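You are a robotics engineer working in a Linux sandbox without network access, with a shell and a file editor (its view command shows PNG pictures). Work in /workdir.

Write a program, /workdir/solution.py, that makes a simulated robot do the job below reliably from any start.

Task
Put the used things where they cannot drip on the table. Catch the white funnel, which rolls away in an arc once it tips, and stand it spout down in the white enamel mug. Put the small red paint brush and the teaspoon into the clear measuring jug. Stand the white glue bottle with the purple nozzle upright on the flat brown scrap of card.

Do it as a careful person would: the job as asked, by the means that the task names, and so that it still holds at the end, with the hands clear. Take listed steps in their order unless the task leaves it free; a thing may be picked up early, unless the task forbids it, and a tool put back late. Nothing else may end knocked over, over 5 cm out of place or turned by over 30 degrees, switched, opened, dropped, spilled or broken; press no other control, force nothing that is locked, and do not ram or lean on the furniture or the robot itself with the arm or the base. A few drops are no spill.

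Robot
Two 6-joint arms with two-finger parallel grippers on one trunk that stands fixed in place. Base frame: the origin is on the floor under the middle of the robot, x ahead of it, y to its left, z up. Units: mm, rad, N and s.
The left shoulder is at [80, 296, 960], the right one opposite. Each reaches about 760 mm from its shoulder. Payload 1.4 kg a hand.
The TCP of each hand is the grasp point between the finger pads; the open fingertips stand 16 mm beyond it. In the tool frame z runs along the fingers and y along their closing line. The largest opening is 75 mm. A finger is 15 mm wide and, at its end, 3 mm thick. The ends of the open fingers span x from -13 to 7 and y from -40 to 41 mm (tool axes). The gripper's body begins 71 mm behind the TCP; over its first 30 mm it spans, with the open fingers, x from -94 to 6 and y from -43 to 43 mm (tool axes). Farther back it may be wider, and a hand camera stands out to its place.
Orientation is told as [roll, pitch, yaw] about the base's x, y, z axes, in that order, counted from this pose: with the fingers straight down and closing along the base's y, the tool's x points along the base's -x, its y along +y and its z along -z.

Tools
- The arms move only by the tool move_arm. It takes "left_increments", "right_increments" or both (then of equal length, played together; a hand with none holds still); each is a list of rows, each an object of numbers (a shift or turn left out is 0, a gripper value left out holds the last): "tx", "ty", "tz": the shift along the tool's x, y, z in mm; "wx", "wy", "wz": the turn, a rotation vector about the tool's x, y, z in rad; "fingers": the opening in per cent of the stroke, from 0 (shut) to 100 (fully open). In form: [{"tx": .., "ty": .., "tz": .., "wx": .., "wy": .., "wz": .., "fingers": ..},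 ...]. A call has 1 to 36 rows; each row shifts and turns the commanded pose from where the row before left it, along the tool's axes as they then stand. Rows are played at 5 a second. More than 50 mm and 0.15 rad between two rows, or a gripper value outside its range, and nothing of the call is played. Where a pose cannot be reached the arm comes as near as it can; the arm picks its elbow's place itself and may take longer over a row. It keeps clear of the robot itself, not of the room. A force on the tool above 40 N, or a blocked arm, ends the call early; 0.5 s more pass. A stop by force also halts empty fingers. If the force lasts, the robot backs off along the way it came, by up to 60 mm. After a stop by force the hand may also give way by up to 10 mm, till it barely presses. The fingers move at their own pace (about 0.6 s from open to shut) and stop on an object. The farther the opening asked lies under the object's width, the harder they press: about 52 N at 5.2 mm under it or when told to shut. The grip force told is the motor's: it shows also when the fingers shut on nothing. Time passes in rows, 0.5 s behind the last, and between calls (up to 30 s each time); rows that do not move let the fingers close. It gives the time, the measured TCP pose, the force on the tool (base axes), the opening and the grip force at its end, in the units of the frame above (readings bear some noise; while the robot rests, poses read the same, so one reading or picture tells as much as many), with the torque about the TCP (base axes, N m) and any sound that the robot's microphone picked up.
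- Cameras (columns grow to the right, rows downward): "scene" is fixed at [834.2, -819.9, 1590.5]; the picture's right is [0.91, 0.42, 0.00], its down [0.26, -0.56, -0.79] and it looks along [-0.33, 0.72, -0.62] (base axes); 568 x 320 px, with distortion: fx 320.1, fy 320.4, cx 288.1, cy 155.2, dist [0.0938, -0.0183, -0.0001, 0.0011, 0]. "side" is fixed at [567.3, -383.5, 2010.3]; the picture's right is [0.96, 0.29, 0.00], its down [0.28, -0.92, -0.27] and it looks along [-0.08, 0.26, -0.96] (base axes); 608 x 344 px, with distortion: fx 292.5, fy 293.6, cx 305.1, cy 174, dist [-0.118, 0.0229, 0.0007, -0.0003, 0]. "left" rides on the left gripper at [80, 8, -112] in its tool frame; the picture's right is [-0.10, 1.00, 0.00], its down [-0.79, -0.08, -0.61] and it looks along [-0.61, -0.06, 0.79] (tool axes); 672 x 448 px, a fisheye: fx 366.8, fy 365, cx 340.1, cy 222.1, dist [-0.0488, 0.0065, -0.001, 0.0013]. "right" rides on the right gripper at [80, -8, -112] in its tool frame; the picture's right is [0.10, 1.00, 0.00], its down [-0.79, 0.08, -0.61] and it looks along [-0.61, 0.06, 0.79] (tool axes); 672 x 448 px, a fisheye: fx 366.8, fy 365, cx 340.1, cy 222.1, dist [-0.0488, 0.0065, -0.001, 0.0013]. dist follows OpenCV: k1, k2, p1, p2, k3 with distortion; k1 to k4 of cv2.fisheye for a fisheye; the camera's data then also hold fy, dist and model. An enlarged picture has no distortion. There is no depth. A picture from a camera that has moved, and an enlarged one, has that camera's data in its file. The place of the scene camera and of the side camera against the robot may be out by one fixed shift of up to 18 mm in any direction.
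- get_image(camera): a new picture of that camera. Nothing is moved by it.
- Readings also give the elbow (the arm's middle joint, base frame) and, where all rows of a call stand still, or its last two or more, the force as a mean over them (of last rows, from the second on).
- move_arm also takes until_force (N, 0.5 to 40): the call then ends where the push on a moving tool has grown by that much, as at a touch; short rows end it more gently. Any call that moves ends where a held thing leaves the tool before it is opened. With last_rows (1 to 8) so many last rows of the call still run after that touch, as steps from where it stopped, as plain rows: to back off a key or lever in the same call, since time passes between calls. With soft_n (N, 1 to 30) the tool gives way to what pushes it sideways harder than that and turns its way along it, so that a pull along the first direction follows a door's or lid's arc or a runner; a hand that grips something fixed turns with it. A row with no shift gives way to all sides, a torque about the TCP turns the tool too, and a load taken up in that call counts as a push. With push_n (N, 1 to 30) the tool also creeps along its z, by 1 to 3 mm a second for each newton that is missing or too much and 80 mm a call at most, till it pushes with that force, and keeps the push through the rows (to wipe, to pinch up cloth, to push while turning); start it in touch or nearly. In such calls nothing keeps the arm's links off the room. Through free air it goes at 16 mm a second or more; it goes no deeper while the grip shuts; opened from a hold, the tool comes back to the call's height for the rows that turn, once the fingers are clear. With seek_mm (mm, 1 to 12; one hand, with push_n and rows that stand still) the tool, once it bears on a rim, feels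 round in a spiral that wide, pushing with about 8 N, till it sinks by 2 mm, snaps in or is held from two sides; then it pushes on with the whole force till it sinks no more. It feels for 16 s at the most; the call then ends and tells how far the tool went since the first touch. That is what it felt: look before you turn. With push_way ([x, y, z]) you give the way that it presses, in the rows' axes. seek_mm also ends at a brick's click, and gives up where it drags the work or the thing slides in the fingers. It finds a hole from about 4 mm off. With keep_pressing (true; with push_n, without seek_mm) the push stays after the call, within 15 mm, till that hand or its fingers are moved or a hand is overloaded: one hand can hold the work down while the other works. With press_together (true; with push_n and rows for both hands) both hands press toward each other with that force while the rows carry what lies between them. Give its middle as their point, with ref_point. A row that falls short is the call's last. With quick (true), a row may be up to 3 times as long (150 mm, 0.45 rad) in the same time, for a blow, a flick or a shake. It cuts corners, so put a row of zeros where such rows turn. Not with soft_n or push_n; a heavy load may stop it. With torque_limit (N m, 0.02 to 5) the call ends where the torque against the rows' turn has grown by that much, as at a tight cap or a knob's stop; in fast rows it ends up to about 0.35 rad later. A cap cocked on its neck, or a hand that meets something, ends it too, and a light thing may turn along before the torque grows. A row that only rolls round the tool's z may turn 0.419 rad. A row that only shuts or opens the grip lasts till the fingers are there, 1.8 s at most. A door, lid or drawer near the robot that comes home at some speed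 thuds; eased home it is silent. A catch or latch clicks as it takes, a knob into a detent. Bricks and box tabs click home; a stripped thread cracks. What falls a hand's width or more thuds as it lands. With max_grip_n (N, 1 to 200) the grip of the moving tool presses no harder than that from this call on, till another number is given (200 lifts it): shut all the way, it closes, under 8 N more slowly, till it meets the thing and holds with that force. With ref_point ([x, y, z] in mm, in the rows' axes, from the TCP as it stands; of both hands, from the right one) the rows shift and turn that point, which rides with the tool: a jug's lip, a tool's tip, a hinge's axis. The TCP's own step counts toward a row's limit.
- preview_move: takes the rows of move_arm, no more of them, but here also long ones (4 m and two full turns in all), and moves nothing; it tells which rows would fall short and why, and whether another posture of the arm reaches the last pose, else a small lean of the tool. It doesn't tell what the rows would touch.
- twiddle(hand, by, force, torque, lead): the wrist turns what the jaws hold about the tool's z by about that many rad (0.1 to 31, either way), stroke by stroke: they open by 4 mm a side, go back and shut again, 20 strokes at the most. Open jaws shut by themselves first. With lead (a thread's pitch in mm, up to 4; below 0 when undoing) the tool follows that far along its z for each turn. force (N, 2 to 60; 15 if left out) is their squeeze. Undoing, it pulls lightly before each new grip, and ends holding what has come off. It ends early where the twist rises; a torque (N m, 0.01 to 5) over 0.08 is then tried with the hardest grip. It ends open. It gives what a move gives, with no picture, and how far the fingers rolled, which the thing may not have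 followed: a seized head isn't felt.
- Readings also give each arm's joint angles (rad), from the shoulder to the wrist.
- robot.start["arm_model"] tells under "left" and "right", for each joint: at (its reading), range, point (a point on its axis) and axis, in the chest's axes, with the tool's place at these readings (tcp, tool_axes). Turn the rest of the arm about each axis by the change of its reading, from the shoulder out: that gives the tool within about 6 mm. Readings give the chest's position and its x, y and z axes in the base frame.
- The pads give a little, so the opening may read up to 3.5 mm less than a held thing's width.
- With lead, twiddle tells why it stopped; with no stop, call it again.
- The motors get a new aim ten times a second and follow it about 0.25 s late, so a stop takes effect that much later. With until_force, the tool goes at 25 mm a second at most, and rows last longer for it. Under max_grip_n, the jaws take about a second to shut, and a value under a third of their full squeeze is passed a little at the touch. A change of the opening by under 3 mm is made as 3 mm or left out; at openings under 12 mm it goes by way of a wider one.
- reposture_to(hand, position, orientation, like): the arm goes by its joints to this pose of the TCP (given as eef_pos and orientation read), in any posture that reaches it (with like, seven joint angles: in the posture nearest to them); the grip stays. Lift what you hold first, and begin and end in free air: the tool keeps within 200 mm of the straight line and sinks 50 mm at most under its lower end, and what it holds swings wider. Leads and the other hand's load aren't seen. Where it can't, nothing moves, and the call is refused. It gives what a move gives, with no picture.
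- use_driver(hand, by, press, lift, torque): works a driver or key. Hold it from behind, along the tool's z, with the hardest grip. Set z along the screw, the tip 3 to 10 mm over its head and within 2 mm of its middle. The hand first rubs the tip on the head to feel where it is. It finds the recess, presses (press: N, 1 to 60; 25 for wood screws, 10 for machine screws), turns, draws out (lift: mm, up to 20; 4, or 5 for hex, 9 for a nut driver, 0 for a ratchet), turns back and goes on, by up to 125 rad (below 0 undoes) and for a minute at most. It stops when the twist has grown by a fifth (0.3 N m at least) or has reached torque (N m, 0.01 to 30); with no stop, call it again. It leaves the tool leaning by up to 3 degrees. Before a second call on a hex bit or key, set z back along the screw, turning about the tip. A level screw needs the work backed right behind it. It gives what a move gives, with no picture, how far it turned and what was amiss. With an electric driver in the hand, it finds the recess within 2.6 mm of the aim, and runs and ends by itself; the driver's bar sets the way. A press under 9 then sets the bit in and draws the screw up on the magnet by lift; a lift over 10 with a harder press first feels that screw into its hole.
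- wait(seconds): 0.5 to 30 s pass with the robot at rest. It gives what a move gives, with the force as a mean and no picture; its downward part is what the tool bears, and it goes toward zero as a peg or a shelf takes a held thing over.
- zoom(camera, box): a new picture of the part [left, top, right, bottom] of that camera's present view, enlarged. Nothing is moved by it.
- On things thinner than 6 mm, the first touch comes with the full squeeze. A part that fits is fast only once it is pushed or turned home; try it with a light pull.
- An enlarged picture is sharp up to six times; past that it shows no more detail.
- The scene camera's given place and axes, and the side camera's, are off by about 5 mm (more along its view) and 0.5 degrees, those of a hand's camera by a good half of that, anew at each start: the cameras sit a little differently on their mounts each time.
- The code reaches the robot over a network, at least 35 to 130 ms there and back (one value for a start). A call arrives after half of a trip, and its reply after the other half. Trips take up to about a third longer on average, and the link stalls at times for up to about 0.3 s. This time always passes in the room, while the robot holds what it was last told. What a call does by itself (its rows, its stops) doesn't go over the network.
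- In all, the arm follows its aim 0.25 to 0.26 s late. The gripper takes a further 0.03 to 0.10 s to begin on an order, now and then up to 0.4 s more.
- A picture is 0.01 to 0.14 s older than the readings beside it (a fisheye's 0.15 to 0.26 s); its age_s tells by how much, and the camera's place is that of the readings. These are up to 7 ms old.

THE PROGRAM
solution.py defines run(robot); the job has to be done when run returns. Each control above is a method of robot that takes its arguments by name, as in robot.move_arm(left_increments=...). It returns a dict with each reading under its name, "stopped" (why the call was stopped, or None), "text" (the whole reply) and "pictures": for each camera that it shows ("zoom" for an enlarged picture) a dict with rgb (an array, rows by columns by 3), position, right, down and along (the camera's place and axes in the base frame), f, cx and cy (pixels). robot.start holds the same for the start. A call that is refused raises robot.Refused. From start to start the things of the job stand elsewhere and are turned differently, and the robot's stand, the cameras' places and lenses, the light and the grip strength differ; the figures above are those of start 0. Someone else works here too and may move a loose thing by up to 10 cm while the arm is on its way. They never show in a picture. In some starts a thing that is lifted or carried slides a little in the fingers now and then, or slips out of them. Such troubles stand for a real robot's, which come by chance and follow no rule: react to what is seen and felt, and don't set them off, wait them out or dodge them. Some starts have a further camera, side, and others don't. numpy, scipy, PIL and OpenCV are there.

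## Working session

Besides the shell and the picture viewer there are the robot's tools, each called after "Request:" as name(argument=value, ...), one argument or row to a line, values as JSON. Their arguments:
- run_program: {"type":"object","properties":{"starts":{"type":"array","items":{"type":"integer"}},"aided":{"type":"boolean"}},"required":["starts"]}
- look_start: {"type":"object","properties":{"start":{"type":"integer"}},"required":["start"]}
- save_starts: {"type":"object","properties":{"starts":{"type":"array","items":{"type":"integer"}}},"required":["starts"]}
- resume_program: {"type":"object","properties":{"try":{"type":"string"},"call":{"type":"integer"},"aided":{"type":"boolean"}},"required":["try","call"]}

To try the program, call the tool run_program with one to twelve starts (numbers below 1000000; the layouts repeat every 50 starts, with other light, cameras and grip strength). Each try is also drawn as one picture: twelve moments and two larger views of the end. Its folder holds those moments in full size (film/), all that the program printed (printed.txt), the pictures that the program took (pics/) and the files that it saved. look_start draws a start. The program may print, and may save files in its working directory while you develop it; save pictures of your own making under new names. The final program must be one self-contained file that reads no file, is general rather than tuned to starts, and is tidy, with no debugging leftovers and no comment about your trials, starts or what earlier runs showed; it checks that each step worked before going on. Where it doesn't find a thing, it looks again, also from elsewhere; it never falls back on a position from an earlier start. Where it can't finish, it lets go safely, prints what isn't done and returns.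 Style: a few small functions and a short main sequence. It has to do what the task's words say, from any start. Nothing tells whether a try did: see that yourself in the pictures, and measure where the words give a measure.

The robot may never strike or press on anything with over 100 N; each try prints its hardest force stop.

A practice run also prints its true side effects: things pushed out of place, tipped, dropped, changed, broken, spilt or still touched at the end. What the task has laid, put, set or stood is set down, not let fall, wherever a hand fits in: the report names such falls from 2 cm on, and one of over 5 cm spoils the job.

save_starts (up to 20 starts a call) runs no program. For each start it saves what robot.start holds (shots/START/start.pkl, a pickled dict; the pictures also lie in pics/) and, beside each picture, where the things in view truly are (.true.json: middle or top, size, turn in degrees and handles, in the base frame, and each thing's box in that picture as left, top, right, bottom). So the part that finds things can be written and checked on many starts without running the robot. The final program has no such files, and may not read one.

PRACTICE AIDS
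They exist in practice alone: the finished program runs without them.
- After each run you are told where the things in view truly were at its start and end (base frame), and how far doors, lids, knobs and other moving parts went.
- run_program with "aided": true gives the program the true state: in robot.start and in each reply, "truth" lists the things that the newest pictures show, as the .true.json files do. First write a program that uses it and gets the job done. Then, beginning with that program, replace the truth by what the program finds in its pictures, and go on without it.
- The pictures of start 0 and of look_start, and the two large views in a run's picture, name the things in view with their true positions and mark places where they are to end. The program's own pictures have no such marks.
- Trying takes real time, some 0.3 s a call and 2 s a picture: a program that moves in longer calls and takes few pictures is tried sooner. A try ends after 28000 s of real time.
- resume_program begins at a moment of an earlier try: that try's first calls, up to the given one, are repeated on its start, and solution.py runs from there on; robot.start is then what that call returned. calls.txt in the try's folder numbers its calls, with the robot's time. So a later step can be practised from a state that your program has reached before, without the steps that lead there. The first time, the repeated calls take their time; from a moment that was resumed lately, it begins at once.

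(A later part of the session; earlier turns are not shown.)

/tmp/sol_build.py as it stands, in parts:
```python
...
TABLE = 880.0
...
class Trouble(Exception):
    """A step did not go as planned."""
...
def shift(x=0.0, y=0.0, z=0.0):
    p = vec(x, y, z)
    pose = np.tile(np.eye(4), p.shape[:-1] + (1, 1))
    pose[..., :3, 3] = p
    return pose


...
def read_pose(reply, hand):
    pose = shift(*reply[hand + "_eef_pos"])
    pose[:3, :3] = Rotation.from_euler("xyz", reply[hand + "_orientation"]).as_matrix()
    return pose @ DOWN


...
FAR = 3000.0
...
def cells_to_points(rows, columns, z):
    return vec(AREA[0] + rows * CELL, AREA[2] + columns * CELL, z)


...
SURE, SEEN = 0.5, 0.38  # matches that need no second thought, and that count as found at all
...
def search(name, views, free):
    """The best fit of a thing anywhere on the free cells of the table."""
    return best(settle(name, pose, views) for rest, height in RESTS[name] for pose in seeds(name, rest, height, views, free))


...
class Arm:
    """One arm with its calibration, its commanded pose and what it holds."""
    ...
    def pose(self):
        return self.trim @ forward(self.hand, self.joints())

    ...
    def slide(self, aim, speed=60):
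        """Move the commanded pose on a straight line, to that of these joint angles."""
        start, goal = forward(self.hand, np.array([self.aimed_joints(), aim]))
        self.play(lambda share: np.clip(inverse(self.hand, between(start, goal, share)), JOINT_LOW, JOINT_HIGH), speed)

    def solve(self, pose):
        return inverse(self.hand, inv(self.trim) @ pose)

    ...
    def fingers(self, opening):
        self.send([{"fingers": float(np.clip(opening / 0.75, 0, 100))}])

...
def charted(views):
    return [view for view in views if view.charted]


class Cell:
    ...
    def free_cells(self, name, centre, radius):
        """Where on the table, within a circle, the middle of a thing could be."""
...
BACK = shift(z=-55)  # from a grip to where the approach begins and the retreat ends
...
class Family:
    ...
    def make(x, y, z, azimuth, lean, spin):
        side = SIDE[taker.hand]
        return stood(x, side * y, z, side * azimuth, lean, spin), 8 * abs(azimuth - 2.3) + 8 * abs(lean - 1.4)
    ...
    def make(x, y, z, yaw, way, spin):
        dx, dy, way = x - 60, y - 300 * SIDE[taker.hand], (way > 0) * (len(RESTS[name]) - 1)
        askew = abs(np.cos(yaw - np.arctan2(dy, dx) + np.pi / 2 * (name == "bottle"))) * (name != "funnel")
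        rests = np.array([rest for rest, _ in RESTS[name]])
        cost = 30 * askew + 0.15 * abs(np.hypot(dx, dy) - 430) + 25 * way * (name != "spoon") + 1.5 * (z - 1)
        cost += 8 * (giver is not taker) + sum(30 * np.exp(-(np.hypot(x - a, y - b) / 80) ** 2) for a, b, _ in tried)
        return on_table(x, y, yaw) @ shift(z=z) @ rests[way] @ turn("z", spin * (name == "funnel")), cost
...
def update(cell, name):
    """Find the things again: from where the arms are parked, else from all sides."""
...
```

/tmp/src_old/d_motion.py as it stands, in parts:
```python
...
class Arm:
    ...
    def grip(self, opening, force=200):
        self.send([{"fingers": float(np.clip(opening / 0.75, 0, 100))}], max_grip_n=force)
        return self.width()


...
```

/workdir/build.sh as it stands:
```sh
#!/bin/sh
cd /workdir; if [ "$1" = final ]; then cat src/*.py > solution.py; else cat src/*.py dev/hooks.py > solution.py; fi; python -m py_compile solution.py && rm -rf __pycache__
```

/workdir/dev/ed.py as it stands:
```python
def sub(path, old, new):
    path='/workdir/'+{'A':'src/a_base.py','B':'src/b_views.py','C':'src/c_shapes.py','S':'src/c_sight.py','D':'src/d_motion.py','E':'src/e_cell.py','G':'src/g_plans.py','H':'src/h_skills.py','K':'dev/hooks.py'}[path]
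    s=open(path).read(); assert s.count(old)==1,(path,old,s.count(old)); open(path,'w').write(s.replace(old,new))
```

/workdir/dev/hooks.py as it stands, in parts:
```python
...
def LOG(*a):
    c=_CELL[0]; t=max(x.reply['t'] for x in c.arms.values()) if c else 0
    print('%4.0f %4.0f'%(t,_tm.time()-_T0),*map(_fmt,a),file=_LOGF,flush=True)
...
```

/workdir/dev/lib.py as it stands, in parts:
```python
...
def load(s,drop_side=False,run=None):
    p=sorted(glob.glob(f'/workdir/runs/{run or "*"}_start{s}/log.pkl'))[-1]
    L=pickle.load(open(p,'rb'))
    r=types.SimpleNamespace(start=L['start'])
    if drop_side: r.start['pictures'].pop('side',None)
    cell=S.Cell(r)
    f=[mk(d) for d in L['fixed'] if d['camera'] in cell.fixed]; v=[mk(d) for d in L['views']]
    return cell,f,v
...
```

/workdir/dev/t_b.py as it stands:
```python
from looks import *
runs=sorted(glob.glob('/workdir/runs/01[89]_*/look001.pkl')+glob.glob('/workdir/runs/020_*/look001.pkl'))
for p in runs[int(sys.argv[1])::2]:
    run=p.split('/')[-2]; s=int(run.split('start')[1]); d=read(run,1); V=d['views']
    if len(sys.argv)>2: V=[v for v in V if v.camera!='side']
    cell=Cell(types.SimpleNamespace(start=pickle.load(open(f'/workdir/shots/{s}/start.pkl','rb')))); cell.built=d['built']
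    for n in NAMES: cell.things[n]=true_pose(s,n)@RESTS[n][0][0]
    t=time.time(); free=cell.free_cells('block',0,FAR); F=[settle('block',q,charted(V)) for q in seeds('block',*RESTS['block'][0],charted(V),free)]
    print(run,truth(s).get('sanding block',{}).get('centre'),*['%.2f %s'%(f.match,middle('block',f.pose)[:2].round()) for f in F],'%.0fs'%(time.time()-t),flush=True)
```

```bash
cd /workdir/dev; export OMP_NUM_THREADS=1; sed -i "s/^    for n in NAMES: cell.things.*$//; s/RESTS\['block'\]\[0\],charted(V),free)/RESTS['block'][0],charted(V),free,6)/" t_b.py; (python t_b.py 0 & python t_b.py 1; wait) | grep -v '^020'
```

```text
018_start10 [480.0, -700.0, 895.0] 0.27 [475.  10.] 0.21 [457. -15.] 0.24 [496. -12.] 0.22 [ 713. -596.] 0.20 [722.  53.] 0.35 [ 425. -596.] 4s
018_start1 [480.0, -600.0, 895.0] 0.67 [ 490. -605.] 0.46 [ 490. -568.] 0.22 [593. -42.] 0.26 [570. -55.] 0.22 [528. 187.] 0.26 [709. 110.] 4s
018_start24 [430.0, -650.0, 895.0] 0.68 [ 416. -658.] 0.18 [540.  55.] 0.22 [525.  32.] 0.37 [ 417. -613.] 0.21 [543. 329.] 0.27 [556. 298.] 4s
018_start15 [430.0, -650.0, 895.0] 0.64 [ 433. -657.] 0.24 [502.  88.] 0.24 [669.  74.] 0.28 [603. 334.] 0.21 [515. 116.] 0.25 [618. 305.] 4s
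018_start3 [430.0, -600.0, 895.0] 0.23 [390.  34.] 0.26 [411. 268.] 0.35 [ 436. -567.] 0.26 [384.  52.] 0.53 [ 437. -615.] 0.22 [561. 391.] 4s
018_start29 [480.0, -600.0, 895.0] 0.66 [ 467. -608.] 0.52 [ 467. -576.] 0.24 [435. 237.] 0.23 [471.  63.] 0.21 [473. 101.] 0.22 [499.  79.] 4s
018_start8 [430.0, -650.0, 895.0] 0.24 [415.  38.] 0.45 [ 453. -619.] 0.24 [674.  83.] 0.24 [398.  50.] 0.23 [410.   4.] 0.19 [536. 284.] 4s
018_start42 [480.0, -700.0, 895.0] 0.23 [572.  92.] 0.24 [584.  51.] 0.21 [578. 195.] 0.28 [399. 293.] 0.21 [601.  79.] 0.25 [561.  52.] 4s
019_start13 [480.0, -650.0, 895.0] 0.65 [ 478. -647.] 0.49 [ 478. -613.] 0.17 [586.  92.] 0.36 [835.  52.] 0.22 [547. 249.] 0.19 [573.  71.] 4s
019_start1 [480.0, -600.0, 895.0] 0.67 [ 490. -605.] 0.23 [595. -45.] 0.49 [ 490. -569.] 0.21 [527. 191.] 0.25 [710. 111.] 0.57 [ 490. -629.] 4s
019_start22 [480.0, -700.0, 895.0] 0.23 [585.  90.] 0.23 [716.  18.] 0.19 [594.  50.] 0.26 [652. 318.] 0.19 [569.  66.] 0.26 [662. 290.] 4s
019_start17 [480.0, -650.0, 895.0] 0.65 [ 497. -640.] 0.51 [ 497. -612.] 0.26 [543. -28.] 0.23 [568. -38.] 0.19 [548. -56.] 0.28 [711. 115.] 4s
019_start27 None 0.24 [566. -61.] 0.22 [529. -68.] 0.26 [544. -39.] 0.23 [554. -85.] 0.25 [ 625. -414.] 0.29 [415.  53.] 4s
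019_start26 [430.0, -550.0, 895.0] 0.67 [ 431. -550.] 0.18 [536. 143.] 0.58 [ 431. -576.] 0.41 [ 431. -510.] 0.27 [667. 188.] 0.20 [531. 117.] 4s
019_start36 [480.0, -650.0, 895.0] 0.59 [ 484. -657.] 0.22 [608.  -8.] 0.30 [714.  66.] 0.26 [587. -32.] 0.31 [819.  33.] 0.22 [625. -34.] 4s
019_start31 [480.0, -700.0, 895.0] 0.38 [820. -29.] 0.23 [544.  42.] 0.20 [530.  62.] 0.29 [707.  13.] 0.35 [ 707. -597.] 0.23 [597. 271.] 4s
019_start45 [430.0, -600.0, 895.0] 0.39 [ 427. -571.] 0.29 [601. 384.] 0.21 [533.  -2.] 0.30 [381. 238.] 0.21 [554. -22.] 0.35 [ 653. -502.] 4s
019_start41 [480.0, -600.0, 895.0] 0.71 [ 484. -595.] 0.50 [ 484. -562.] 0.55 [ 485. -621.] 0.20 [612. 162.] 0.37 [ 416. -620.] 0.38 [ 415. -583.] 4s
019_start7 [480.0, -650.0, 895.0] 0.68 [ 485. -639.] 0.47 [ 485. -611.] 0.25 [609. 304.] 0.42 [ 417. -624.] 0.22 [575. -19.] 0.25 [620. 281.] 4s
019_start49 [480.0, -700.0, 895.0] 0.29 [377. 131.] 0.20 [548.  52.] 0.33 [ 701. -603.] 0.21 [637. 251.] 0.19 [428. 152.] 0.24 [710.  47.] 4s
```

```bash
cd /workdir/runs; sed -n 294,312p 020_start7/log.txt | cut -c1-220; cd ../dev; python looks.py 020_start7 $(grep -A8 "670  794 SET_DOWN" ../runs/020_start7/log.txt -B6 | grep -o "look [0-9]*" | cut -d' ' -f2 | paste -sd,) right,side,scene spoon,brush,jug
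```

```text
 656  783 CARRY spoon
 656  783 CHOOSE spoon
 656  785  plan spoon right by_handle jug 5.19 tool z [0.0 0.2 -1.0] [0.7 -0.7 -0.2] down [592 -220 908] [0.3 -0.3 0.9]
 656  785     route 2
 667  791     reach r [-0.3 -0.0 0.8] gap 0.9 bias [-0.1 -0.9 -0.3 -0.5 -0.6 0.4]
 670  794   look 37 carry check_way 4 l [-1.2 -1.2 -0.7] r --
 670  794    displ left side scene 0.28 0.28 [0.0 0.0 0.0]
 670  794    hold spoon w 7.90 m 0.58 0.51 change [-2.6 -0.4 -0.5] [0.0 0.6 -0.3] err [-1.8 4.1 3.8] true tilt 67 yaw 123.0 low 178 est tilt 26
 670  794    locate jug 0.58  moved 0.4 err [-1.4 8.2 1.5] true tilt 0 yaw 160.0 low 0
 670  794 SET_DOWN ('right', 'by_handle', 'jug')
 671  795     reach r [-0.1 -0.2 -3.0] gap 3.0 bias [-0.0 -1.0 0.7 -1.3 -0.8 -0.4]
 677  799     reach r [-0.1 0.9 -0.7] gap 1.1 bias [-0.2 0.6 0.1 -0.5 0.4 0.2]
 681  801 LET_GO
 682  802     fingers r 32 31.90
 684  803     route 1
 691  807   look 38 deliver in_place 4 l [-1.2 -1.0 -0.8] r [-1.4 -0.3 3.3]
 694  815   look 39 deliver in_place 19 l [-0.5 -1.4 -0.9] r [-1.3 0.1 3.7]
 694  823 IN_PLACE spoon True best 0.34 err [5.1 14.0 8.8] true tilt 50 yaw 132.0 low -4 est tilt 22
 694  823 DELIVER bottle
```

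View /tmp/a.png

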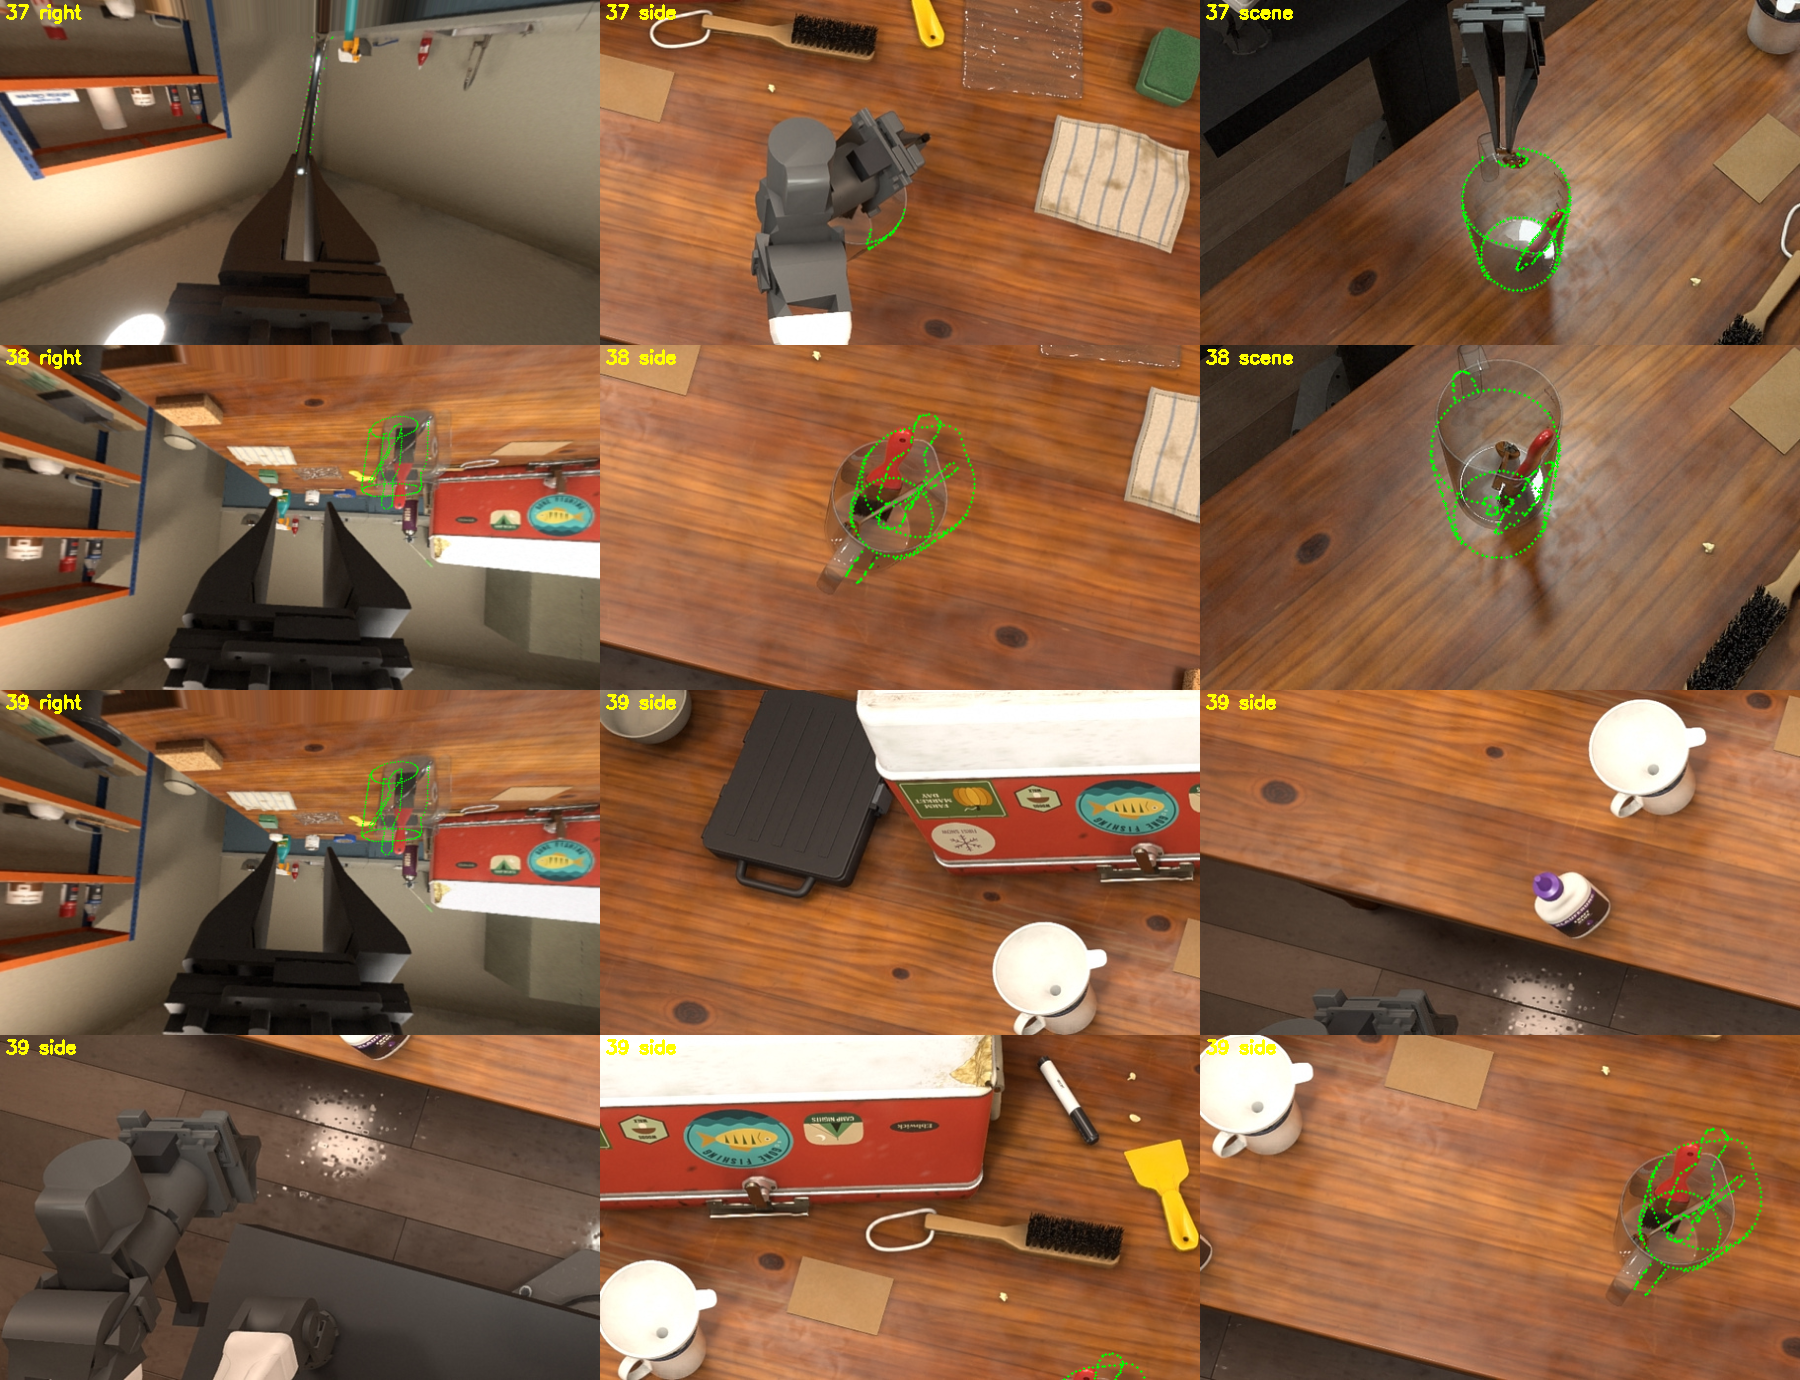

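```bash
cd /workdir/dev; python - <<'E'
from ed import sub
sub('E','''            self.fixtures = np.vstack([cells_to_points(6 * rows, 6 * columns, TABLE + z) for z in range(0, 370, 10)])
''','''            self.fixtures = np.vstack([cells_to_points(6 * rows, 6 * columns, TABLE + z) for z in range(0, 370, 10)])
            block = search("block", charted(fixed + views), self.free_cells("block", 0, FAR))
            self.things.update({"block": block.pose} if block.match > SURE else {})
''')
sub('G','(430, 560), (-450, 450)','(430, 560), (-360, 360)')
E
grep -n "" ../runs/020_start7/calls.txt | sed -n '565,600p' | cut -c1-200
```

```text
565:565 689.5 s wait
566:566 689.5 s get_image
567:567 690.8 s wait
568:568 690.9 s get_image
569:569 691.1 s zoom
570:570 691.2 s zoom
571:571 692.9 s wait
572:572 692.9 s get_image
573:573 694.2 s wait
574:574 694.3 s get_image
575:575 694.6 s zoom
576:576 694.7 s zoom
577:577 694.8 s zoom
578:578 694.9 s zoom
579:579 695.0 s zoom
580:580 695.1 s zoom
581:581 695.2 s zoom
582:582 695.3 s zoom
583:583 695.5 s zoom
584:584 695.6 s zoom
585:585 695.7 s zoom
586:586 695.8 s zoom
587:587 695.9 s zoom
588:588 696.0 s zoom
589:589 696.1 s zoom
590:590 696.2 s zoom
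591:591 696.3 s zoom
592:592 705.3 s wait
593:593 705.4 s get_image
594:594 706.6 s wait
595:595 706.7 s get_image
596:596 707.0 s zoom
597:597 707.1 s zoom
598:598 707.2 s zoom
599:599 707.3 s zoom
600:600 707.4 s zoom
```

```bash
cd /workdir/dev; export OMP_NUM_THREADS=1; python - <<'E'
from ed import sub
sub('G','merit = (room + 5 * np.minimum(room - 5, 0)).sum(0)','merit = (room + 2 * np.minimum(room - 9, 0) + 3 * np.minimum(room - 5, 0)).sum(0)')
sub('G','if job.merit > -15 * (len(tried) + bool(holder)):','if job.merit > 8 - 12 * len(tried) - 8 * bool(holder):')
sub('H','''    """Open the fingers and draw back along them."""
    grip, arm.grip, arm.thing = arm.grip, None, None
    arm.fingers(grip.opening)
    arm.slide(arm.solve(arm.pose() @ BACK))
''','''    """Open the fingers, lift them off whatever they may touch, and draw back along them."""
    grip, arm.grip, arm.thing = arm.grip, None, None
    arm.fingers(grip.opening)
    lifted = shift(z=8) @ arm.pose()
    arm.slide(arm.solve(lifted))
    arm.slide(arm.solve(lifted @ BACK))
''')
sub('H','''    arm.slide(arm.solve(shift(z=-3) @ tool), 30)
''','''    if job.goal.base != "jug":
        arm.slide(arm.solve(shift(z=-3) @ tool), 30)
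''')
sub('K','''_run=run
''','''_run=run
import os as _os, json as _js
_TEST=_js.load(open('/workdir/dev/test.json')).get(_os.getcwd().split('start')[-1],{}) if _os.path.exists('/workdir/dev/test.json') else {}
_send=Arm.send
def _drop_send(a,rows):
    d=_TEST.get('drop')
    if d and a.thing==d[0] and a.grip.make.__name__==d[1] and len(rows)>8 and 'carry' in [f.name for f in _tb.extract_stack()]:
        _TEST.pop('drop'); k=int(len(rows)*d[2]); _send(a,rows[:k]+[{'fingers':70}]); LOG('FORCED DROP at',a.pose()[:3,3])
        a.command=read_pose(a.reply,a.hand); raise Trouble('forced drop')
    return _send(a,rows)
Arm.send=_drop_send
''')
sub('K',"    import os; LOG(os.getcwd())\n","    LOG(str(_TEST))\n    if _TEST.get('noside'): robot.start['pictures'].pop('side',None)\n")
E
cat > test.json <<'E'
{"2":{"noside":1},"5":{"noside":1,"drop":["funnel","by_rim",0.5]},"6":{"drop":["funnel","by_spout",0.4]},"9":{"drop":["funnel","by_spout",0.9]},"11":{"drop":["funnel","by_rim",0.9]},"12":{"noside":1}}
E
(python t_plan.py 0 12 brush,spoon > /tmp/p0.txt &  python t_plan.py 36 48 brush,spoon > /tmp/p1.txt; wait); cat /tmp/p0.txt /tmp/p1.txt | sed -E 's/ s-?[0-9.]+ h[0-9]+//g; s/ az[-0-9.]+ o[-0-9]+//; s/ b[0-9.\/]+//g' | cut -c1-220; cd ..; ./build.sh
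```

```text
0 bru: rhan>jug 19 z17 | spo: rhan>jug 23 z14
1 bru: rhan>jug 27 z8 | spo: rhan>tab 22 rhan>jug 24 z11
2 bru: rhan>jug 26 z13 | spo: rhan>tab 23 rhan>jug 17 z20
3 bru: rhan>jug 22 z8 | spo: rhan>tab 27 rhan>jug 17 z20
4 bru: rhan>jug 28 z8 | spo: rhan>tab 27 rhan>jug 20 z19
5 bru: rhan>jug 28 z8 | spo: rhan>jug 23 z17
6 bru: rhan>jug 27 z8 | spo: lhan>tab 19 rhan>jug 21 z19
7 bru: rhan>tab 21 rhan>jug 23 z18 | spo: rhan>tab 27 rhan>jug 19 z15
8 bru: rhan>jug 19 z8 | spo: rhan>tab 26 rhan>jug 20 z18
9 bru: rhan>jug 23 z8 | spo: rhan>tab 23 rhan>jug 11 z20
10 bru: rhan>jug 24 z8 | spo: rhan>tab 27 rhan>jug 4 z30
11 bru: rhan>jug 28 z8 | spo: rhan>tab 24 rhan>jug 22 z17
36 bru: rhan>jug 28 z8 | spo: rhan>tab 26 rhan>jug 20 z20
37 bru: rhan>tab 28 rhan>jug 24 z8 | spo: rhan>tab 25 rhan>jug 18 z22
38 bru: rhan>jug 26 z8 | spo: rhan>tab 27 rhan>jug 16 z22
39 bru: rhan>tab 29 rhan>jug 26 z8 | spo: rhan>jug 26 z8
40 bru: rhan>tab 28 rhan>jug 23 z15 | spo: rhan>tab 27 rhan>jug 21 z19
41 bru: rhan>jug 22 z14 | spo: rhan>tab 23 rhan>jug 9 z28
42 bru: rhan>tab 29 rhan>jug 25 z13 | spo: rhan>tab 27 rhan>jug 10 z26
43 bru: rhan>jug 26 z8 | spo: rhan>tab 27 rhan>jug 11 z27
44 bru: rhan>jug 27 z8 | spo: rhan>jug 27 z9
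45 bru: rhan>jug 26 z8 | spo: rhan>jug 13 z19
46 bru: rhan>jug 27 z8 | spo: rhan>tab 28 rhan>jug 21 z15
47 bru: rhan>jug 24 z9 | spo: rhan>tab 26 rhan>jug 8 z29
```

Request:
run_program(
  starts=[2,5,6,9,11,12],
  aided=true,
)

```text
start 2: the program ran to its end; ended at 665 s after 486 calls; force stops 0; side effects: none; picture: runs/021_start2/film.png
truly, at the start (base frame, mm): funnel middle [576.0, 155.0, 942.0], turned 42.0 degrees; enamel mug middle [620.0, 360.0, 920.0], turned -123.0 degrees; paint brush middle [454.0, -297.0, 887.0], turned 56.0 degrees; measuring jug middle [712.0, -221.0, 952.0], turned 140.0 degrees; teaspoon middle [580.0, -37.0, 887.0], turned 21.0 degrees; glue bottle middle [491.0, 332.0, 967.0], turned -26.0 degrees; scrap card middle [729.0, 140.0, 881.0], turned -90.0 degrees; sanding block middle [480.0, -600.0, 895.0], turned -90.0 degrees
truly, at the end (base frame, mm): funnel middle [635.0, 362.0, 946.0], turned -43.0 degrees; enamel mug middle [620.0, 360.0, 920.0], turned -123.0 degrees; paint brush middle [758.0, -230.0, 970.0], turned -177.0 degrees; measuring jug middle [712.0, -221.0, 952.0], turned 140.0 degrees; teaspoon middle [739.0, -236.0, 950.0], turned -175.0 degrees; glue bottle middle [728.0, 134.0, 970.0], turned -11.0 degrees; scrap card middle [729.0, 140.0, 881.0], turned -90.0 degrees; sanding block middle [480.0, -600.0, 895.0], turned -90.0 degrees
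truly, parts that move: cooler latch turns from 0 (shut) to 90 (open) degrees: -0 at the start, -0 to -0 on the way, -0 at the end; tool case clasp turns from 0 (shut) to 75 (open) degrees: 0 at the start, 0 to 0 on the way, 0 at the end; plain end carrying handle turns from 0 (shut) to 168 (open) degrees: -0 at the start, -0 to -0 on the way, -0 at the end; cooler lid turns from 0 (shut) to 100 (open) degrees: -0 at the start, -0 to -0 on the way, -0 at the end; drain end carrying handle turns from 0 (shut) to 168 (open) degrees: -0 at the start, -0 to -0 on the way, -0 at the end
brush: the right arm stopped: stopped in row 6 (right hand): the held thing left the tool; the commanded pose is now the measured one

start 5: the program ran to its end; ended at 1558 s after 1015 calls; force stops 0; side effects: glue tipped; glue was dropped, not set down; picture: runs/021_start5/film.png
truly, at the start (base frame, mm): funnel middle [561.0, -112.0, 942.0], turned -82.0 degrees; enamel mug middle [402.0, 225.0, 920.0], turned 180.0 degrees; paint brush middle [418.0, -468.0, 887.0], turned -97.0 degrees; measuring jug middle [590.0, -413.0, 952.0], turned -16.0 degrees; teaspoon middle [403.0, -59.0, 887.0], turned -47.0 degrees; glue bottle middle [500.0, 336.0, 967.0], turned 69.0 degrees; scrap card middle [679.0, 90.0, 881.0], turned -90.0 degrees; sanding block middle [430.0, -650.0, 895.0], turned -90.0 degrees
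truly, at the end (base frame, mm): funnel middle [427.0, 232.0, 946.0], turned 29.0 degrees; enamel mug middle [402.0, 225.0, 920.0], turned 180.0 degrees; paint brush middle [612.0, -408.0, 970.0], turned -179.0 degrees; measuring jug middle [590.0, -413.0, 952.0], turned -16.0 degrees; teaspoon middle [586.0, -401.0, 943.0], turned -144.0 degrees; glue bottle middle [699.0, 5.0, 901.0], turned 119.0 degrees; scrap card middle [679.0, 91.0, 881.0], turned -90.0 degrees; sanding block middle [430.0, -650.0, 895.0], turned -90.0 degrees
truly, parts that move: cooler latch turns from 0 (shut) to 90 (open) degrees: -0 at the start, -0 to -0 on the way, -0 at the end; tool case clasp turns from 0 (shut) to 75 (open) degrees: 0 at the start, 0 to 0 on the way, 0 at the end; tool case lid turns from 0 (shut) to 105 (open) degrees: -0 at the start, -0 to -0 on the way, -0 at the end; plain end carrying handle turns from 0 (shut) to 168 (open) degrees: -0 at the start, -0 to -0 on the way, -0 at the end; cooler lid turns from 0 (shut) to 100 (open) degrees: -0 at the start, -0 to -0 on the way, -0 at the end; drain end carrying handle turns from 0 (shut) to 168 (open) degrees: -0 at the start, -0 to -0 on the way, -0 at the end; straw tip slides from 0 (shut) to 8 (open) mm: 0 at the start, 0 to 0 on the way, 0 at the end; drain cap turns from 0 (shut) to 140 (open) degrees: 132 at the start, 132 to 132 on the way, 132 at the end
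funnel: the funnel has moved
funnel: forced drop
bottle: the bottle or its goal has moved
bottle: something is in the way of the left arm
bottle: something is in the way of the left arm
bottle: something is in the way of the left arm
bottle: something is in the way of the left arm
bottle: something is in the way of the left arm
bottle: something is in the way of the left arm
bottle: something is in the way of the left arm
Not done: the bottle is not in its place.

start 6: the program ran to its end; ended at 637 s after 547 calls; force stops 0; side effects: none; picture: runs/021_start6/film.png
truly, at the start (base frame, mm): funnel middle [569.0, 92.0, 942.0], turned 43.0 degrees; enamel mug middle [553.0, 288.0, 920.0], turned -96.0 degrees; paint brush middle [470.0, -371.0, 887.0], turned -74.0 degrees; measuring jug middle [617.0, -338.0, 952.0], turned 80.0 degrees; teaspoon middle [557.0, -121.0, 887.0], turned -59.0 degrees; glue bottle middle [436.0, 263.0, 967.0], turned -29.0 degrees; scrap card middle [729.0, 140.0, 881.0], turned -90.0 degrees; sanding block middle [480.0, -600.0, 895.0], turned -90.0 degrees
truly, at the end (base frame, mm): funnel middle [547.0, 313.0, 946.0], turned 126.0 degrees; enamel mug middle [553.0, 288.0, 920.0], turned -96.0 degrees; paint brush middle [650.0, -350.0, 970.0], turned -179.0 degrees; measuring jug middle [617.0, -338.0, 952.0], turned 80.0 degrees; teaspoon middle [619.0, -360.0, 946.0], turned -168.0 degrees; glue bottle middle [731.0, 141.0, 970.0], turned -9.0 degrees; scrap card middle [729.0, 140.0, 881.0], turned -90.0 degrees; sanding block middle [480.0, -600.0, 895.0], turned -90.0 degrees
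truly, parts that move: cooler latch turns from 0 (shut) to 90 (open) degrees: -0 at the start, -0 to -0 on the way, -0 at the end; tool case clasp turns from 0 (shut) to 75 (open) degrees: 0 at the start, 0 to 0 on the way, 0 at the end; plain end carrying handle turns from 0 (shut) to 168 (open) degrees: -0 at the start, -0 to -0 on the way, -0 at the end; cooler lid turns from 0 (shut) to 100 (open) degrees: -0 at the start, -0 to -0 on the way, -0 at the end; drain end carrying handle turns from 0 (shut) to 168 (open) degrees: -0 at the start, -0 to -0 on the way, -0 at the end
funnel: forced drop

start 9: the program ran to its end; ended at 1329 s after 889 calls; force stops 0; side effects: funnel on the floor; picture: runs/021_start9/film.png
truly, at the start (base frame, mm): funnel middle [570.0, 71.0, 942.0], turned 9.0 degrees; enamel mug middle [580.0, 258.0, 920.0], turned 85.0 degrees; paint brush middle [447.0, -193.0, 887.0], turned -94.0 degrees; measuring jug middle [506.0, -362.0, 952.0], turned -5.0 degrees; teaspoon middle [575.0, -123.0, 887.0], turned -110.0 degrees; glue bottle middle [408.0, 179.0, 967.0], turned 110.0 degrees; scrap card middle [729.0, 140.0, 881.0], turned -90.0 degrees; sanding block middle [480.0, -600.0, 895.0], turned -90.0 degrees
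truly, at the end (base frame, mm): funnel middle [394.0, 119.0, 25.0], turned 34.0 degrees; enamel mug middle [580.0, 258.0, 920.0], turned 85.0 degrees; paint brush middle [526.0, -378.0, 971.0], turned 154.0 degrees; measuring jug middle [506.0, -362.0, 952.0], turned -5.0 degrees; teaspoon middle [495.0, -355.0, 938.0], turned -143.0 degrees; glue bottle middle [731.0, 142.0, 970.0], turned 172.0 degrees; scrap card middle [729.0, 140.0, 881.0], turned -90.0 degrees; sanding block middle [480.0, -600.0, 895.0], turned -90.0 degrees
truly, parts that move: cooler latch turns from 0 (shut) to 90 (open) degrees: -0 at the start, -0 to -0 on the way, -0 at the end; tool case clasp turns from 0 (shut) to 75 (open) degrees: 0 at the start, 0 to 0 on the way, 0 at the end; plain end carrying handle turns from 0 (shut) to 168 (open) degrees: -0 at the start, -0 to -0 on the way, -0 at the end; cooler lid turns from 0 (shut) to 100 (open) degrees: -0 at the start, -0 to -0 on the way, -0 at the end; drain end carrying handle turns from 0 (shut) to 168 (open) degrees: -0 at the start, -0 to -0 on the way, -0 at the end
funnel: forced drop
funnel: the funnel or the mug is not to be seen
funnel: the funnel or the mug is not to be seen
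funnel: the funnel or the mug is not to be seen
funnel: the funnel or the mug is not to be seen
funnel: the funnel or the mug is not to be seen
funnel: the funnel or the mug is not to be seen
funnel: the funnel or the mug is not to be seen
funnel: the funnel or the mug is not to be seen
funnel: the funnel or the mug is not to be seen
Not done: the funnel is not in its place.

start 11: the program ran to its end; ended at 898 s after 806 calls; force stops 0; side effects: none; picture: runs/021_start11/film.png
truly, at the start (base frame, mm): funnel middle [587.0, 40.0, 942.0], turned 94.0 degrees; enamel mug middle [587.0, 210.0, 920.0], turned 65.0 degrees; paint brush middle [432.0, -305.0, 887.0], turned 100.0 degrees; measuring jug middle [599.0, -303.0, 952.0], turned -147.0 degrees; teaspoon middle [551.0, -71.0, 887.0], turned -8.0 degrees; glue bottle middle [477.0, 230.0, 967.0], turned -62.0 degrees; scrap card middle [729.0, 90.0, 881.0], turned -90.0 degrees; sanding block middle [480.0, -650.0, 895.0], turned -90.0 degrees
truly, at the end (base frame, mm): funnel middle [573.0, 201.0, 946.0], turned 139.0 degrees; enamel mug middle [587.0, 210.0, 920.0], turned 65.0 degrees; paint brush middle [653.0, -297.0, 971.0], turned 173.0 degrees; measuring jug middle [599.0, -303.0, 952.0], turned -147.0 degrees; teaspoon middle [614.0, -277.0, 935.0], turned -166.0 degrees; glue bottle middle [735.0, 85.0, 970.0], turned 6.0 degrees; scrap card middle [729.0, 90.0, 881.0], turned -90.0 degrees; sanding block middle [480.0, -650.0, 895.0], turned -90.0 degrees
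truly, parts that move: cooler latch turns from 0 (shut) to 90 (open) degrees: -0 at the start, -0 to -0 on the way, -0 at the end; tool case clasp turns from 0 (shut) to 75 (open) degrees: 0 at the start, 0 to 0 on the way, 0 at the end; plain end carrying handle turns from 0 (shut) to 168 (open) degrees: -0 at the start, -0 to -0 on the way, -0 at the end; tool case lid turns from 0 (shut) to 105 (open) degrees: -0 at the start, -0 to -0 on the way, -0 at the end; cooler lid turns from 0 (shut) to 100 (open) degrees: -0 at the start, -0 to -0 on the way, -0 at the end; drain end carrying handle turns from 0 (shut) to 168 (open) degrees: -0 at the start, -0 to -0 on the way, -0 at the end
funnel: forced drop
brush: the right arm stopped: stopped in row 9 (right hand): the held thing left the tool; the commanded pose is now the measured one
spoon: the right arm stopped: stopped in row 7 (right hand): the held thing left the tool; the commanded pose is now the measured one

start 12: the program ran to its end; ended at 820 s after 568 calls; force stops 0; side effects: none; picture: runs/021_start12/film.png
truly, at the start (base frame, mm): funnel middle [527.0, -12.0, 942.0], turned -12.0 degrees; enamel mug middle [433.0, 241.0, 920.0], turned -140.0 degrees; paint brush middle [531.0, -194.0, 887.0], turned 107.0 degrees; measuring jug middle [652.0, -269.0, 952.0], turned -91.0 degrees; teaspoon middle [376.0, -20.0, 887.0], turned -107.0 degrees; glue bottle middle [364.0, 489.0, 967.0], turned 90.0 degrees; scrap card middle [679.0, 190.0, 881.0], turned -90.0 degrees; sanding block middle [430.0, -550.0, 895.0], turned -90.0 degrees; cotton rag middle [711.0, -500.0, 881.0], its own corners [[640.0, -400.0, 881.0], [627.0, -587.0, 882.0], [777.0, -592.0, 888.0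], [787.0, -410.0, 883.0]], 95% lying open
truly, at the end (base frame, mm): funnel middle [453.0, 252.0, 946.0], turned 16.0 degrees; enamel mug middle [433.0, 241.0, 920.0], turned -140.0 degrees; paint brush middle [690.0, -251.0, 971.0], turned -179.0 degrees; measuring jug middle [652.0, -269.0, 952.0], turned -91.0 degrees; teaspoon middle [657.0, -250.0, 937.0], turned -119.0 degrees; glue bottle middle [685.0, 191.0, 970.0], turned 8.0 degrees; scrap card middle [679.0, 190.0, 881.0], turned -90.0 degrees; sanding block middle [430.0, -550.0, 895.0], turned -90.0 degrees
truly, parts that move: cooler latch turns from 0 (shut) to 90 (open) degrees: -0 at the start, -0 to -0 on the way, -0 at the end; tool case clasp turns from 0 (shut) to 75 (open) degrees: 0 at the start, 0 to 0 on the way, 0 at the end; cooler lid turns from 0 (shut) to 100 (open) degrees: -0 at the start, -0 to -0 on the way, -0 at the end; drain end carrying handle turns from 0 (shut) to 168 (open) degrees: -0 at the start, -0 to -0 on the way, -0 at the end
brush: the right arm stopped: stopped in row 7 (right hand): the held thing left the tool; the commanded pose is now the measured one
spoon: the fingers missed the spoon
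spoon: the fingers missed the spoon
spoon: the fingers missed the spoon
```

```bash
cd /workdir/runs; n=$(grep -n "DELIVER bottle" 021_start5/log.txt | head -1 | cut -d: -f1); tail -n +$n 021_start5/log.txt | grep -v -E "route|CHOOSE" | head -75 | cut -c1-190
```

```text
 530  634 DELIVER bottle
 540  642   look 33 deliver update 8 l [-2.5 -2.7 1.6] r [-0.6 -0.7 1.0]
 540  642    locate bottle 0.66  moved 0.8 err [-3.9 -8.1 0.5] true tilt 0 yaw 69.0 low 0
 540  645    locate card 0.44 first 0.44 false 0.49 moved 0.2 err [-2.4 -7.4 1.4] true tilt 0 yaw -90.0 low 0
 540  645 PICK_UP bottle
 540  648  plan bottle left by_cap card 16.99 tool z [0.6 -0.8 -0.3] [0.8 -0.5 -0.3] down [677 82.6 883] [0.0 -0.0 1.0]
 540  649 TAKE ('left', 'by_cap', 'card')
 548  651     fingers l 70 70.30
 554  656   look 34 take sight 3 l -- r [-0.3 -0.6 0.7]
 554  656    locate bottle 0.64  moved 2.1 err [-3.4 -10.1 0.5] true tilt 0 yaw 69.0 low 0
 554  656    displ left 0.61 0.52 [0.1 9.7 -2.5]
 556  657     reach l [-0.5 -2.5 -2.7] gap 3.7 bias [-0.6 -1.0 2.1 -3.9 0.5 -2.7]
 558  661   look 35 take sight 3 l -- r [-0.5 -0.3 0.6]
 558  661    locate bottle 0.62  moved 0.0 err [-3.4 -10.1 0.5] true tilt 0 yaw 69.0 low 0
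 558  661    displ left 0.60 0.53 [-1.9 0.6 -1.6]
 561  662     reach l [-0.1 1.5 1.2] gap 2.0 bias [-0.6 -1.0 1.2 -2.3 0.5 -1.2]
 562  662     reach l [-0.1 0.4 -0.8] gap 0.9 bias [-0.5 -0.8 0.9 -1.7 0.6 -1.1]
 564  663     fingers l 0 29.00
 567  665     reach l [0.1 -2.0 1.5] gap 2.5 bias [-0.0 -2.0 -0.3 -3.0 -1.6 -0.9]
 569  668   look 36 deliver pick_up 3 l -- r [-0.2 -0.1 0.5]
 569  668    displ right scene 0.58 0.35 [-0.2 -0.6 -0.7]
 569  669    hold bottle w 28.70 m 0.56 0.57 change [0.5 1.1 -0.2] [0.1 0.2 -0.5] err [-4.0 -8.6 -0.6] true tilt 1 yaw 70.0 low 48 est tilt 1
 569  669 CARRY bottle
 569  672  plan bottle left by_cap card 31.99 tool z [0.6 -0.7 -0.3] [0.8 -0.5 -0.3] down [677 82.6 883] [0.0 -0.0 1.0]
 576  675     reach l [-0.0 0.9 -1.6] gap 1.8 bias [-0.3 -0.1 -1.8 -3.9 0.2 0.2]
 578  680   look 37 carry check_way 4 l -- r [-0.8 0.3 0.8]
 578  680    displ right scene scene 0.44 0.00 [5.1 -5.2 2.3]
 578  681    hold bottle w 28.70 m 0.49 0.49 0.49 0.49 0.49 0.50 0.22 0.21 change [-0.1 0.1 0.1] [0.1 0.1 -0.1] err [-3.0 -7.9 -0.4] true tilt 0 yaw 90.0 low 67 est tilt 1
 578  685    locate card 0.49 first 0.49 false 0.52 moved 0.3 err [-2.7 -7.6 1.4] true tilt 0 yaw -90.0 low 0
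 578  685 SET_DOWN ('left', 'by_cap', 'card')
 585  688     reach l [0.6 1.0 -8.1] gap 8.2 bias [0.0 -1.7 -1.5 -3.2 -0.3 0.4]
 588  689     reach l [1.7 0.3 -7.6] gap 7.8 bias [0.2 -0.1 -1.0 -4.2 -0.3 0.0]
 590  693   look 38 set_down check_way 4 l -- r [-0.4 -0.3 0.6]
 590  693    displ right scene scene 0.48 0.35 [0.1 -4.4 2.1]
 590  693    hold bottle w 28.70 m 0.52 0.51 change [-0.2 -0.0 -0.4] [-0.1 -0.3 -0.2] err [-2.8 -9.2 1.4] true tilt 1 yaw 90.0 low 31 est tilt 1
 590  697    locate card 0.56 first 0.40 false 0.40 moved 119.2 err [111 -43.0 1.4] true tilt 0 yaw -90.0 low 0
 596  699 !! TROUBLE in set_down : the bottle or its goal has moved
 596  699 DELIVER bottle
 596  700     fingers l 0 28.70
 596  700 CARRY bottle
 596  702  plan bottle left by_cap 50 31.95 tool z [0.8 -0.5 -0.2] [0.8 0.5 -0.3] down [430 80.4 881] [0.0 0.0 1.0]
 603  706     reach l [0.9 1.1 0.3] gap 1.4 bias [-0.1 -1.4 -0.4 -1.7 2.8 0.5]
 605  709   look 39 carry check_way 4 l -- r [-0.5 -0.7 1.1]
 605  710    displ right scene scene 0.56 0.00 [7.0 2.7 -1.0]
 605  710    hold bottle w 28.70 m 0.59 0.59 change [5.2 0.6 -0.3] [-0.4 -1.3 0.9] err [-4.7 -4.3 -4.8] true tilt 3 yaw 146.0 low 49 est tilt 1
 605  710 SET_DOWN ('left', 'by_cap', None)
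 607  710     reach l [1.4 -5.3 0.1] gap 5.5 bias [-0.2 -0.4 -2.1 -0.6 2.2 -0.6]
 610  712     reach l [-0.9 1.3 -1.7] gap 2.3 bias [-0.3 0.4 -0.7 -1.3 1.9 0.1]
 612  716   look 40 set_down check_way 4 l -- r [-0.1 -0.7 0.8]
 612  716    displ right scene scene 0.64 0.00 [0.2 3.0 0.1]
 612  716    hold bottle w 28.70 m 0.67 0.66 change [1.5 0.1 -0.8] [-0.3 -0.9 0.1] err [-5.2 -2.2 -6.4] true tilt 2 yaw 146.0 low 27 est tilt 1
 616  718 LET_GO
 619  719     fingers l 70 70.30
 627  722 DELIVER bottle
 629  726   look 41 deliver update 8 l [-2.5 -2.8 1.6] r [-0.7 -1.1 1.1]
 629  726    locate bottle 0.65  moved 4.3 err [-3.0 -8.4 0.5] true tilt 0 yaw 145.0 low 0
 629  732    locate card 0.48 first 0.48 false 0.48 moved 2.9 err [110 -40.6 1.4] true tilt 0 yaw -90.0 low 0
 629  732 PICK_UP bottle
 629  736  plan bottle left by_cap card -1.71 tool z [1.0 0.2 0.0] [1.0 -0.0 0.0] down [769 69.1 883] [0.0 -0.0 1.0]
 629  737 TAKE ('left', 'by_cap', 'card')
 638  739     fingers l 70 70.30
 646  744   look 42 take sight 3 l -- r [-0.3 -1.0 1.1]
 646  744    locate bottle 0.62  moved 1.5 err [-2.7 -9.9 0.5] true tilt 0 yaw 145.0 low 0
 646  744    displ left 0.44 0.54 [-2.4 6.6 -2.0]
 651  746     reach l [-1.1 0.3 -0.6] gap 1.3 bias [-0.1 0.5 -1.0 -1.2 0.0 0.5]
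 653  749   look 43 take sight 3 l -- r [-0.6 -0.2 1.4]
 653  749    locate bottle 0.60  moved 0.3 err [-3.0 -9.8 0.5] true tilt 0 yaw 145.0 low 0
 653  749    displ left 0.47 0.54 [-1.4 1.0 -0.8]
 657  750     reach l [-0.7 0.6 5.1] gap 5.1 bias [0.1 0.3 -1.3 -0.8 0.3 0.5]
 658  751     reach l [-0.2 -0.3 -0.6] gap 0.7 bias [0.1 0.5 -1.1 -1.5 0.1 0.8]
 659  751     fingers l 0 28.70
 663  753     reach l [0.3 1.0 2.0] gap 2.3 bias [-0.5 -0.6 -1.6 -4.0 0.8 1.1]
 665  756   look 44 deliver pick_up 3 l -- r [-0.4 -0.4 1.1]
 665  756    displ right scene 0.58 0.28 [0.6 1.8 -0.0]
 665  756    hold bottle w 28.70 m 0.52 0.52 change [1.6 1.7 -0.1] [0.1 0.1 -0.4] err [-3.7 -9.4 -0.8] true tilt 1 yaw 146.0 low 47 est tilt 1
```

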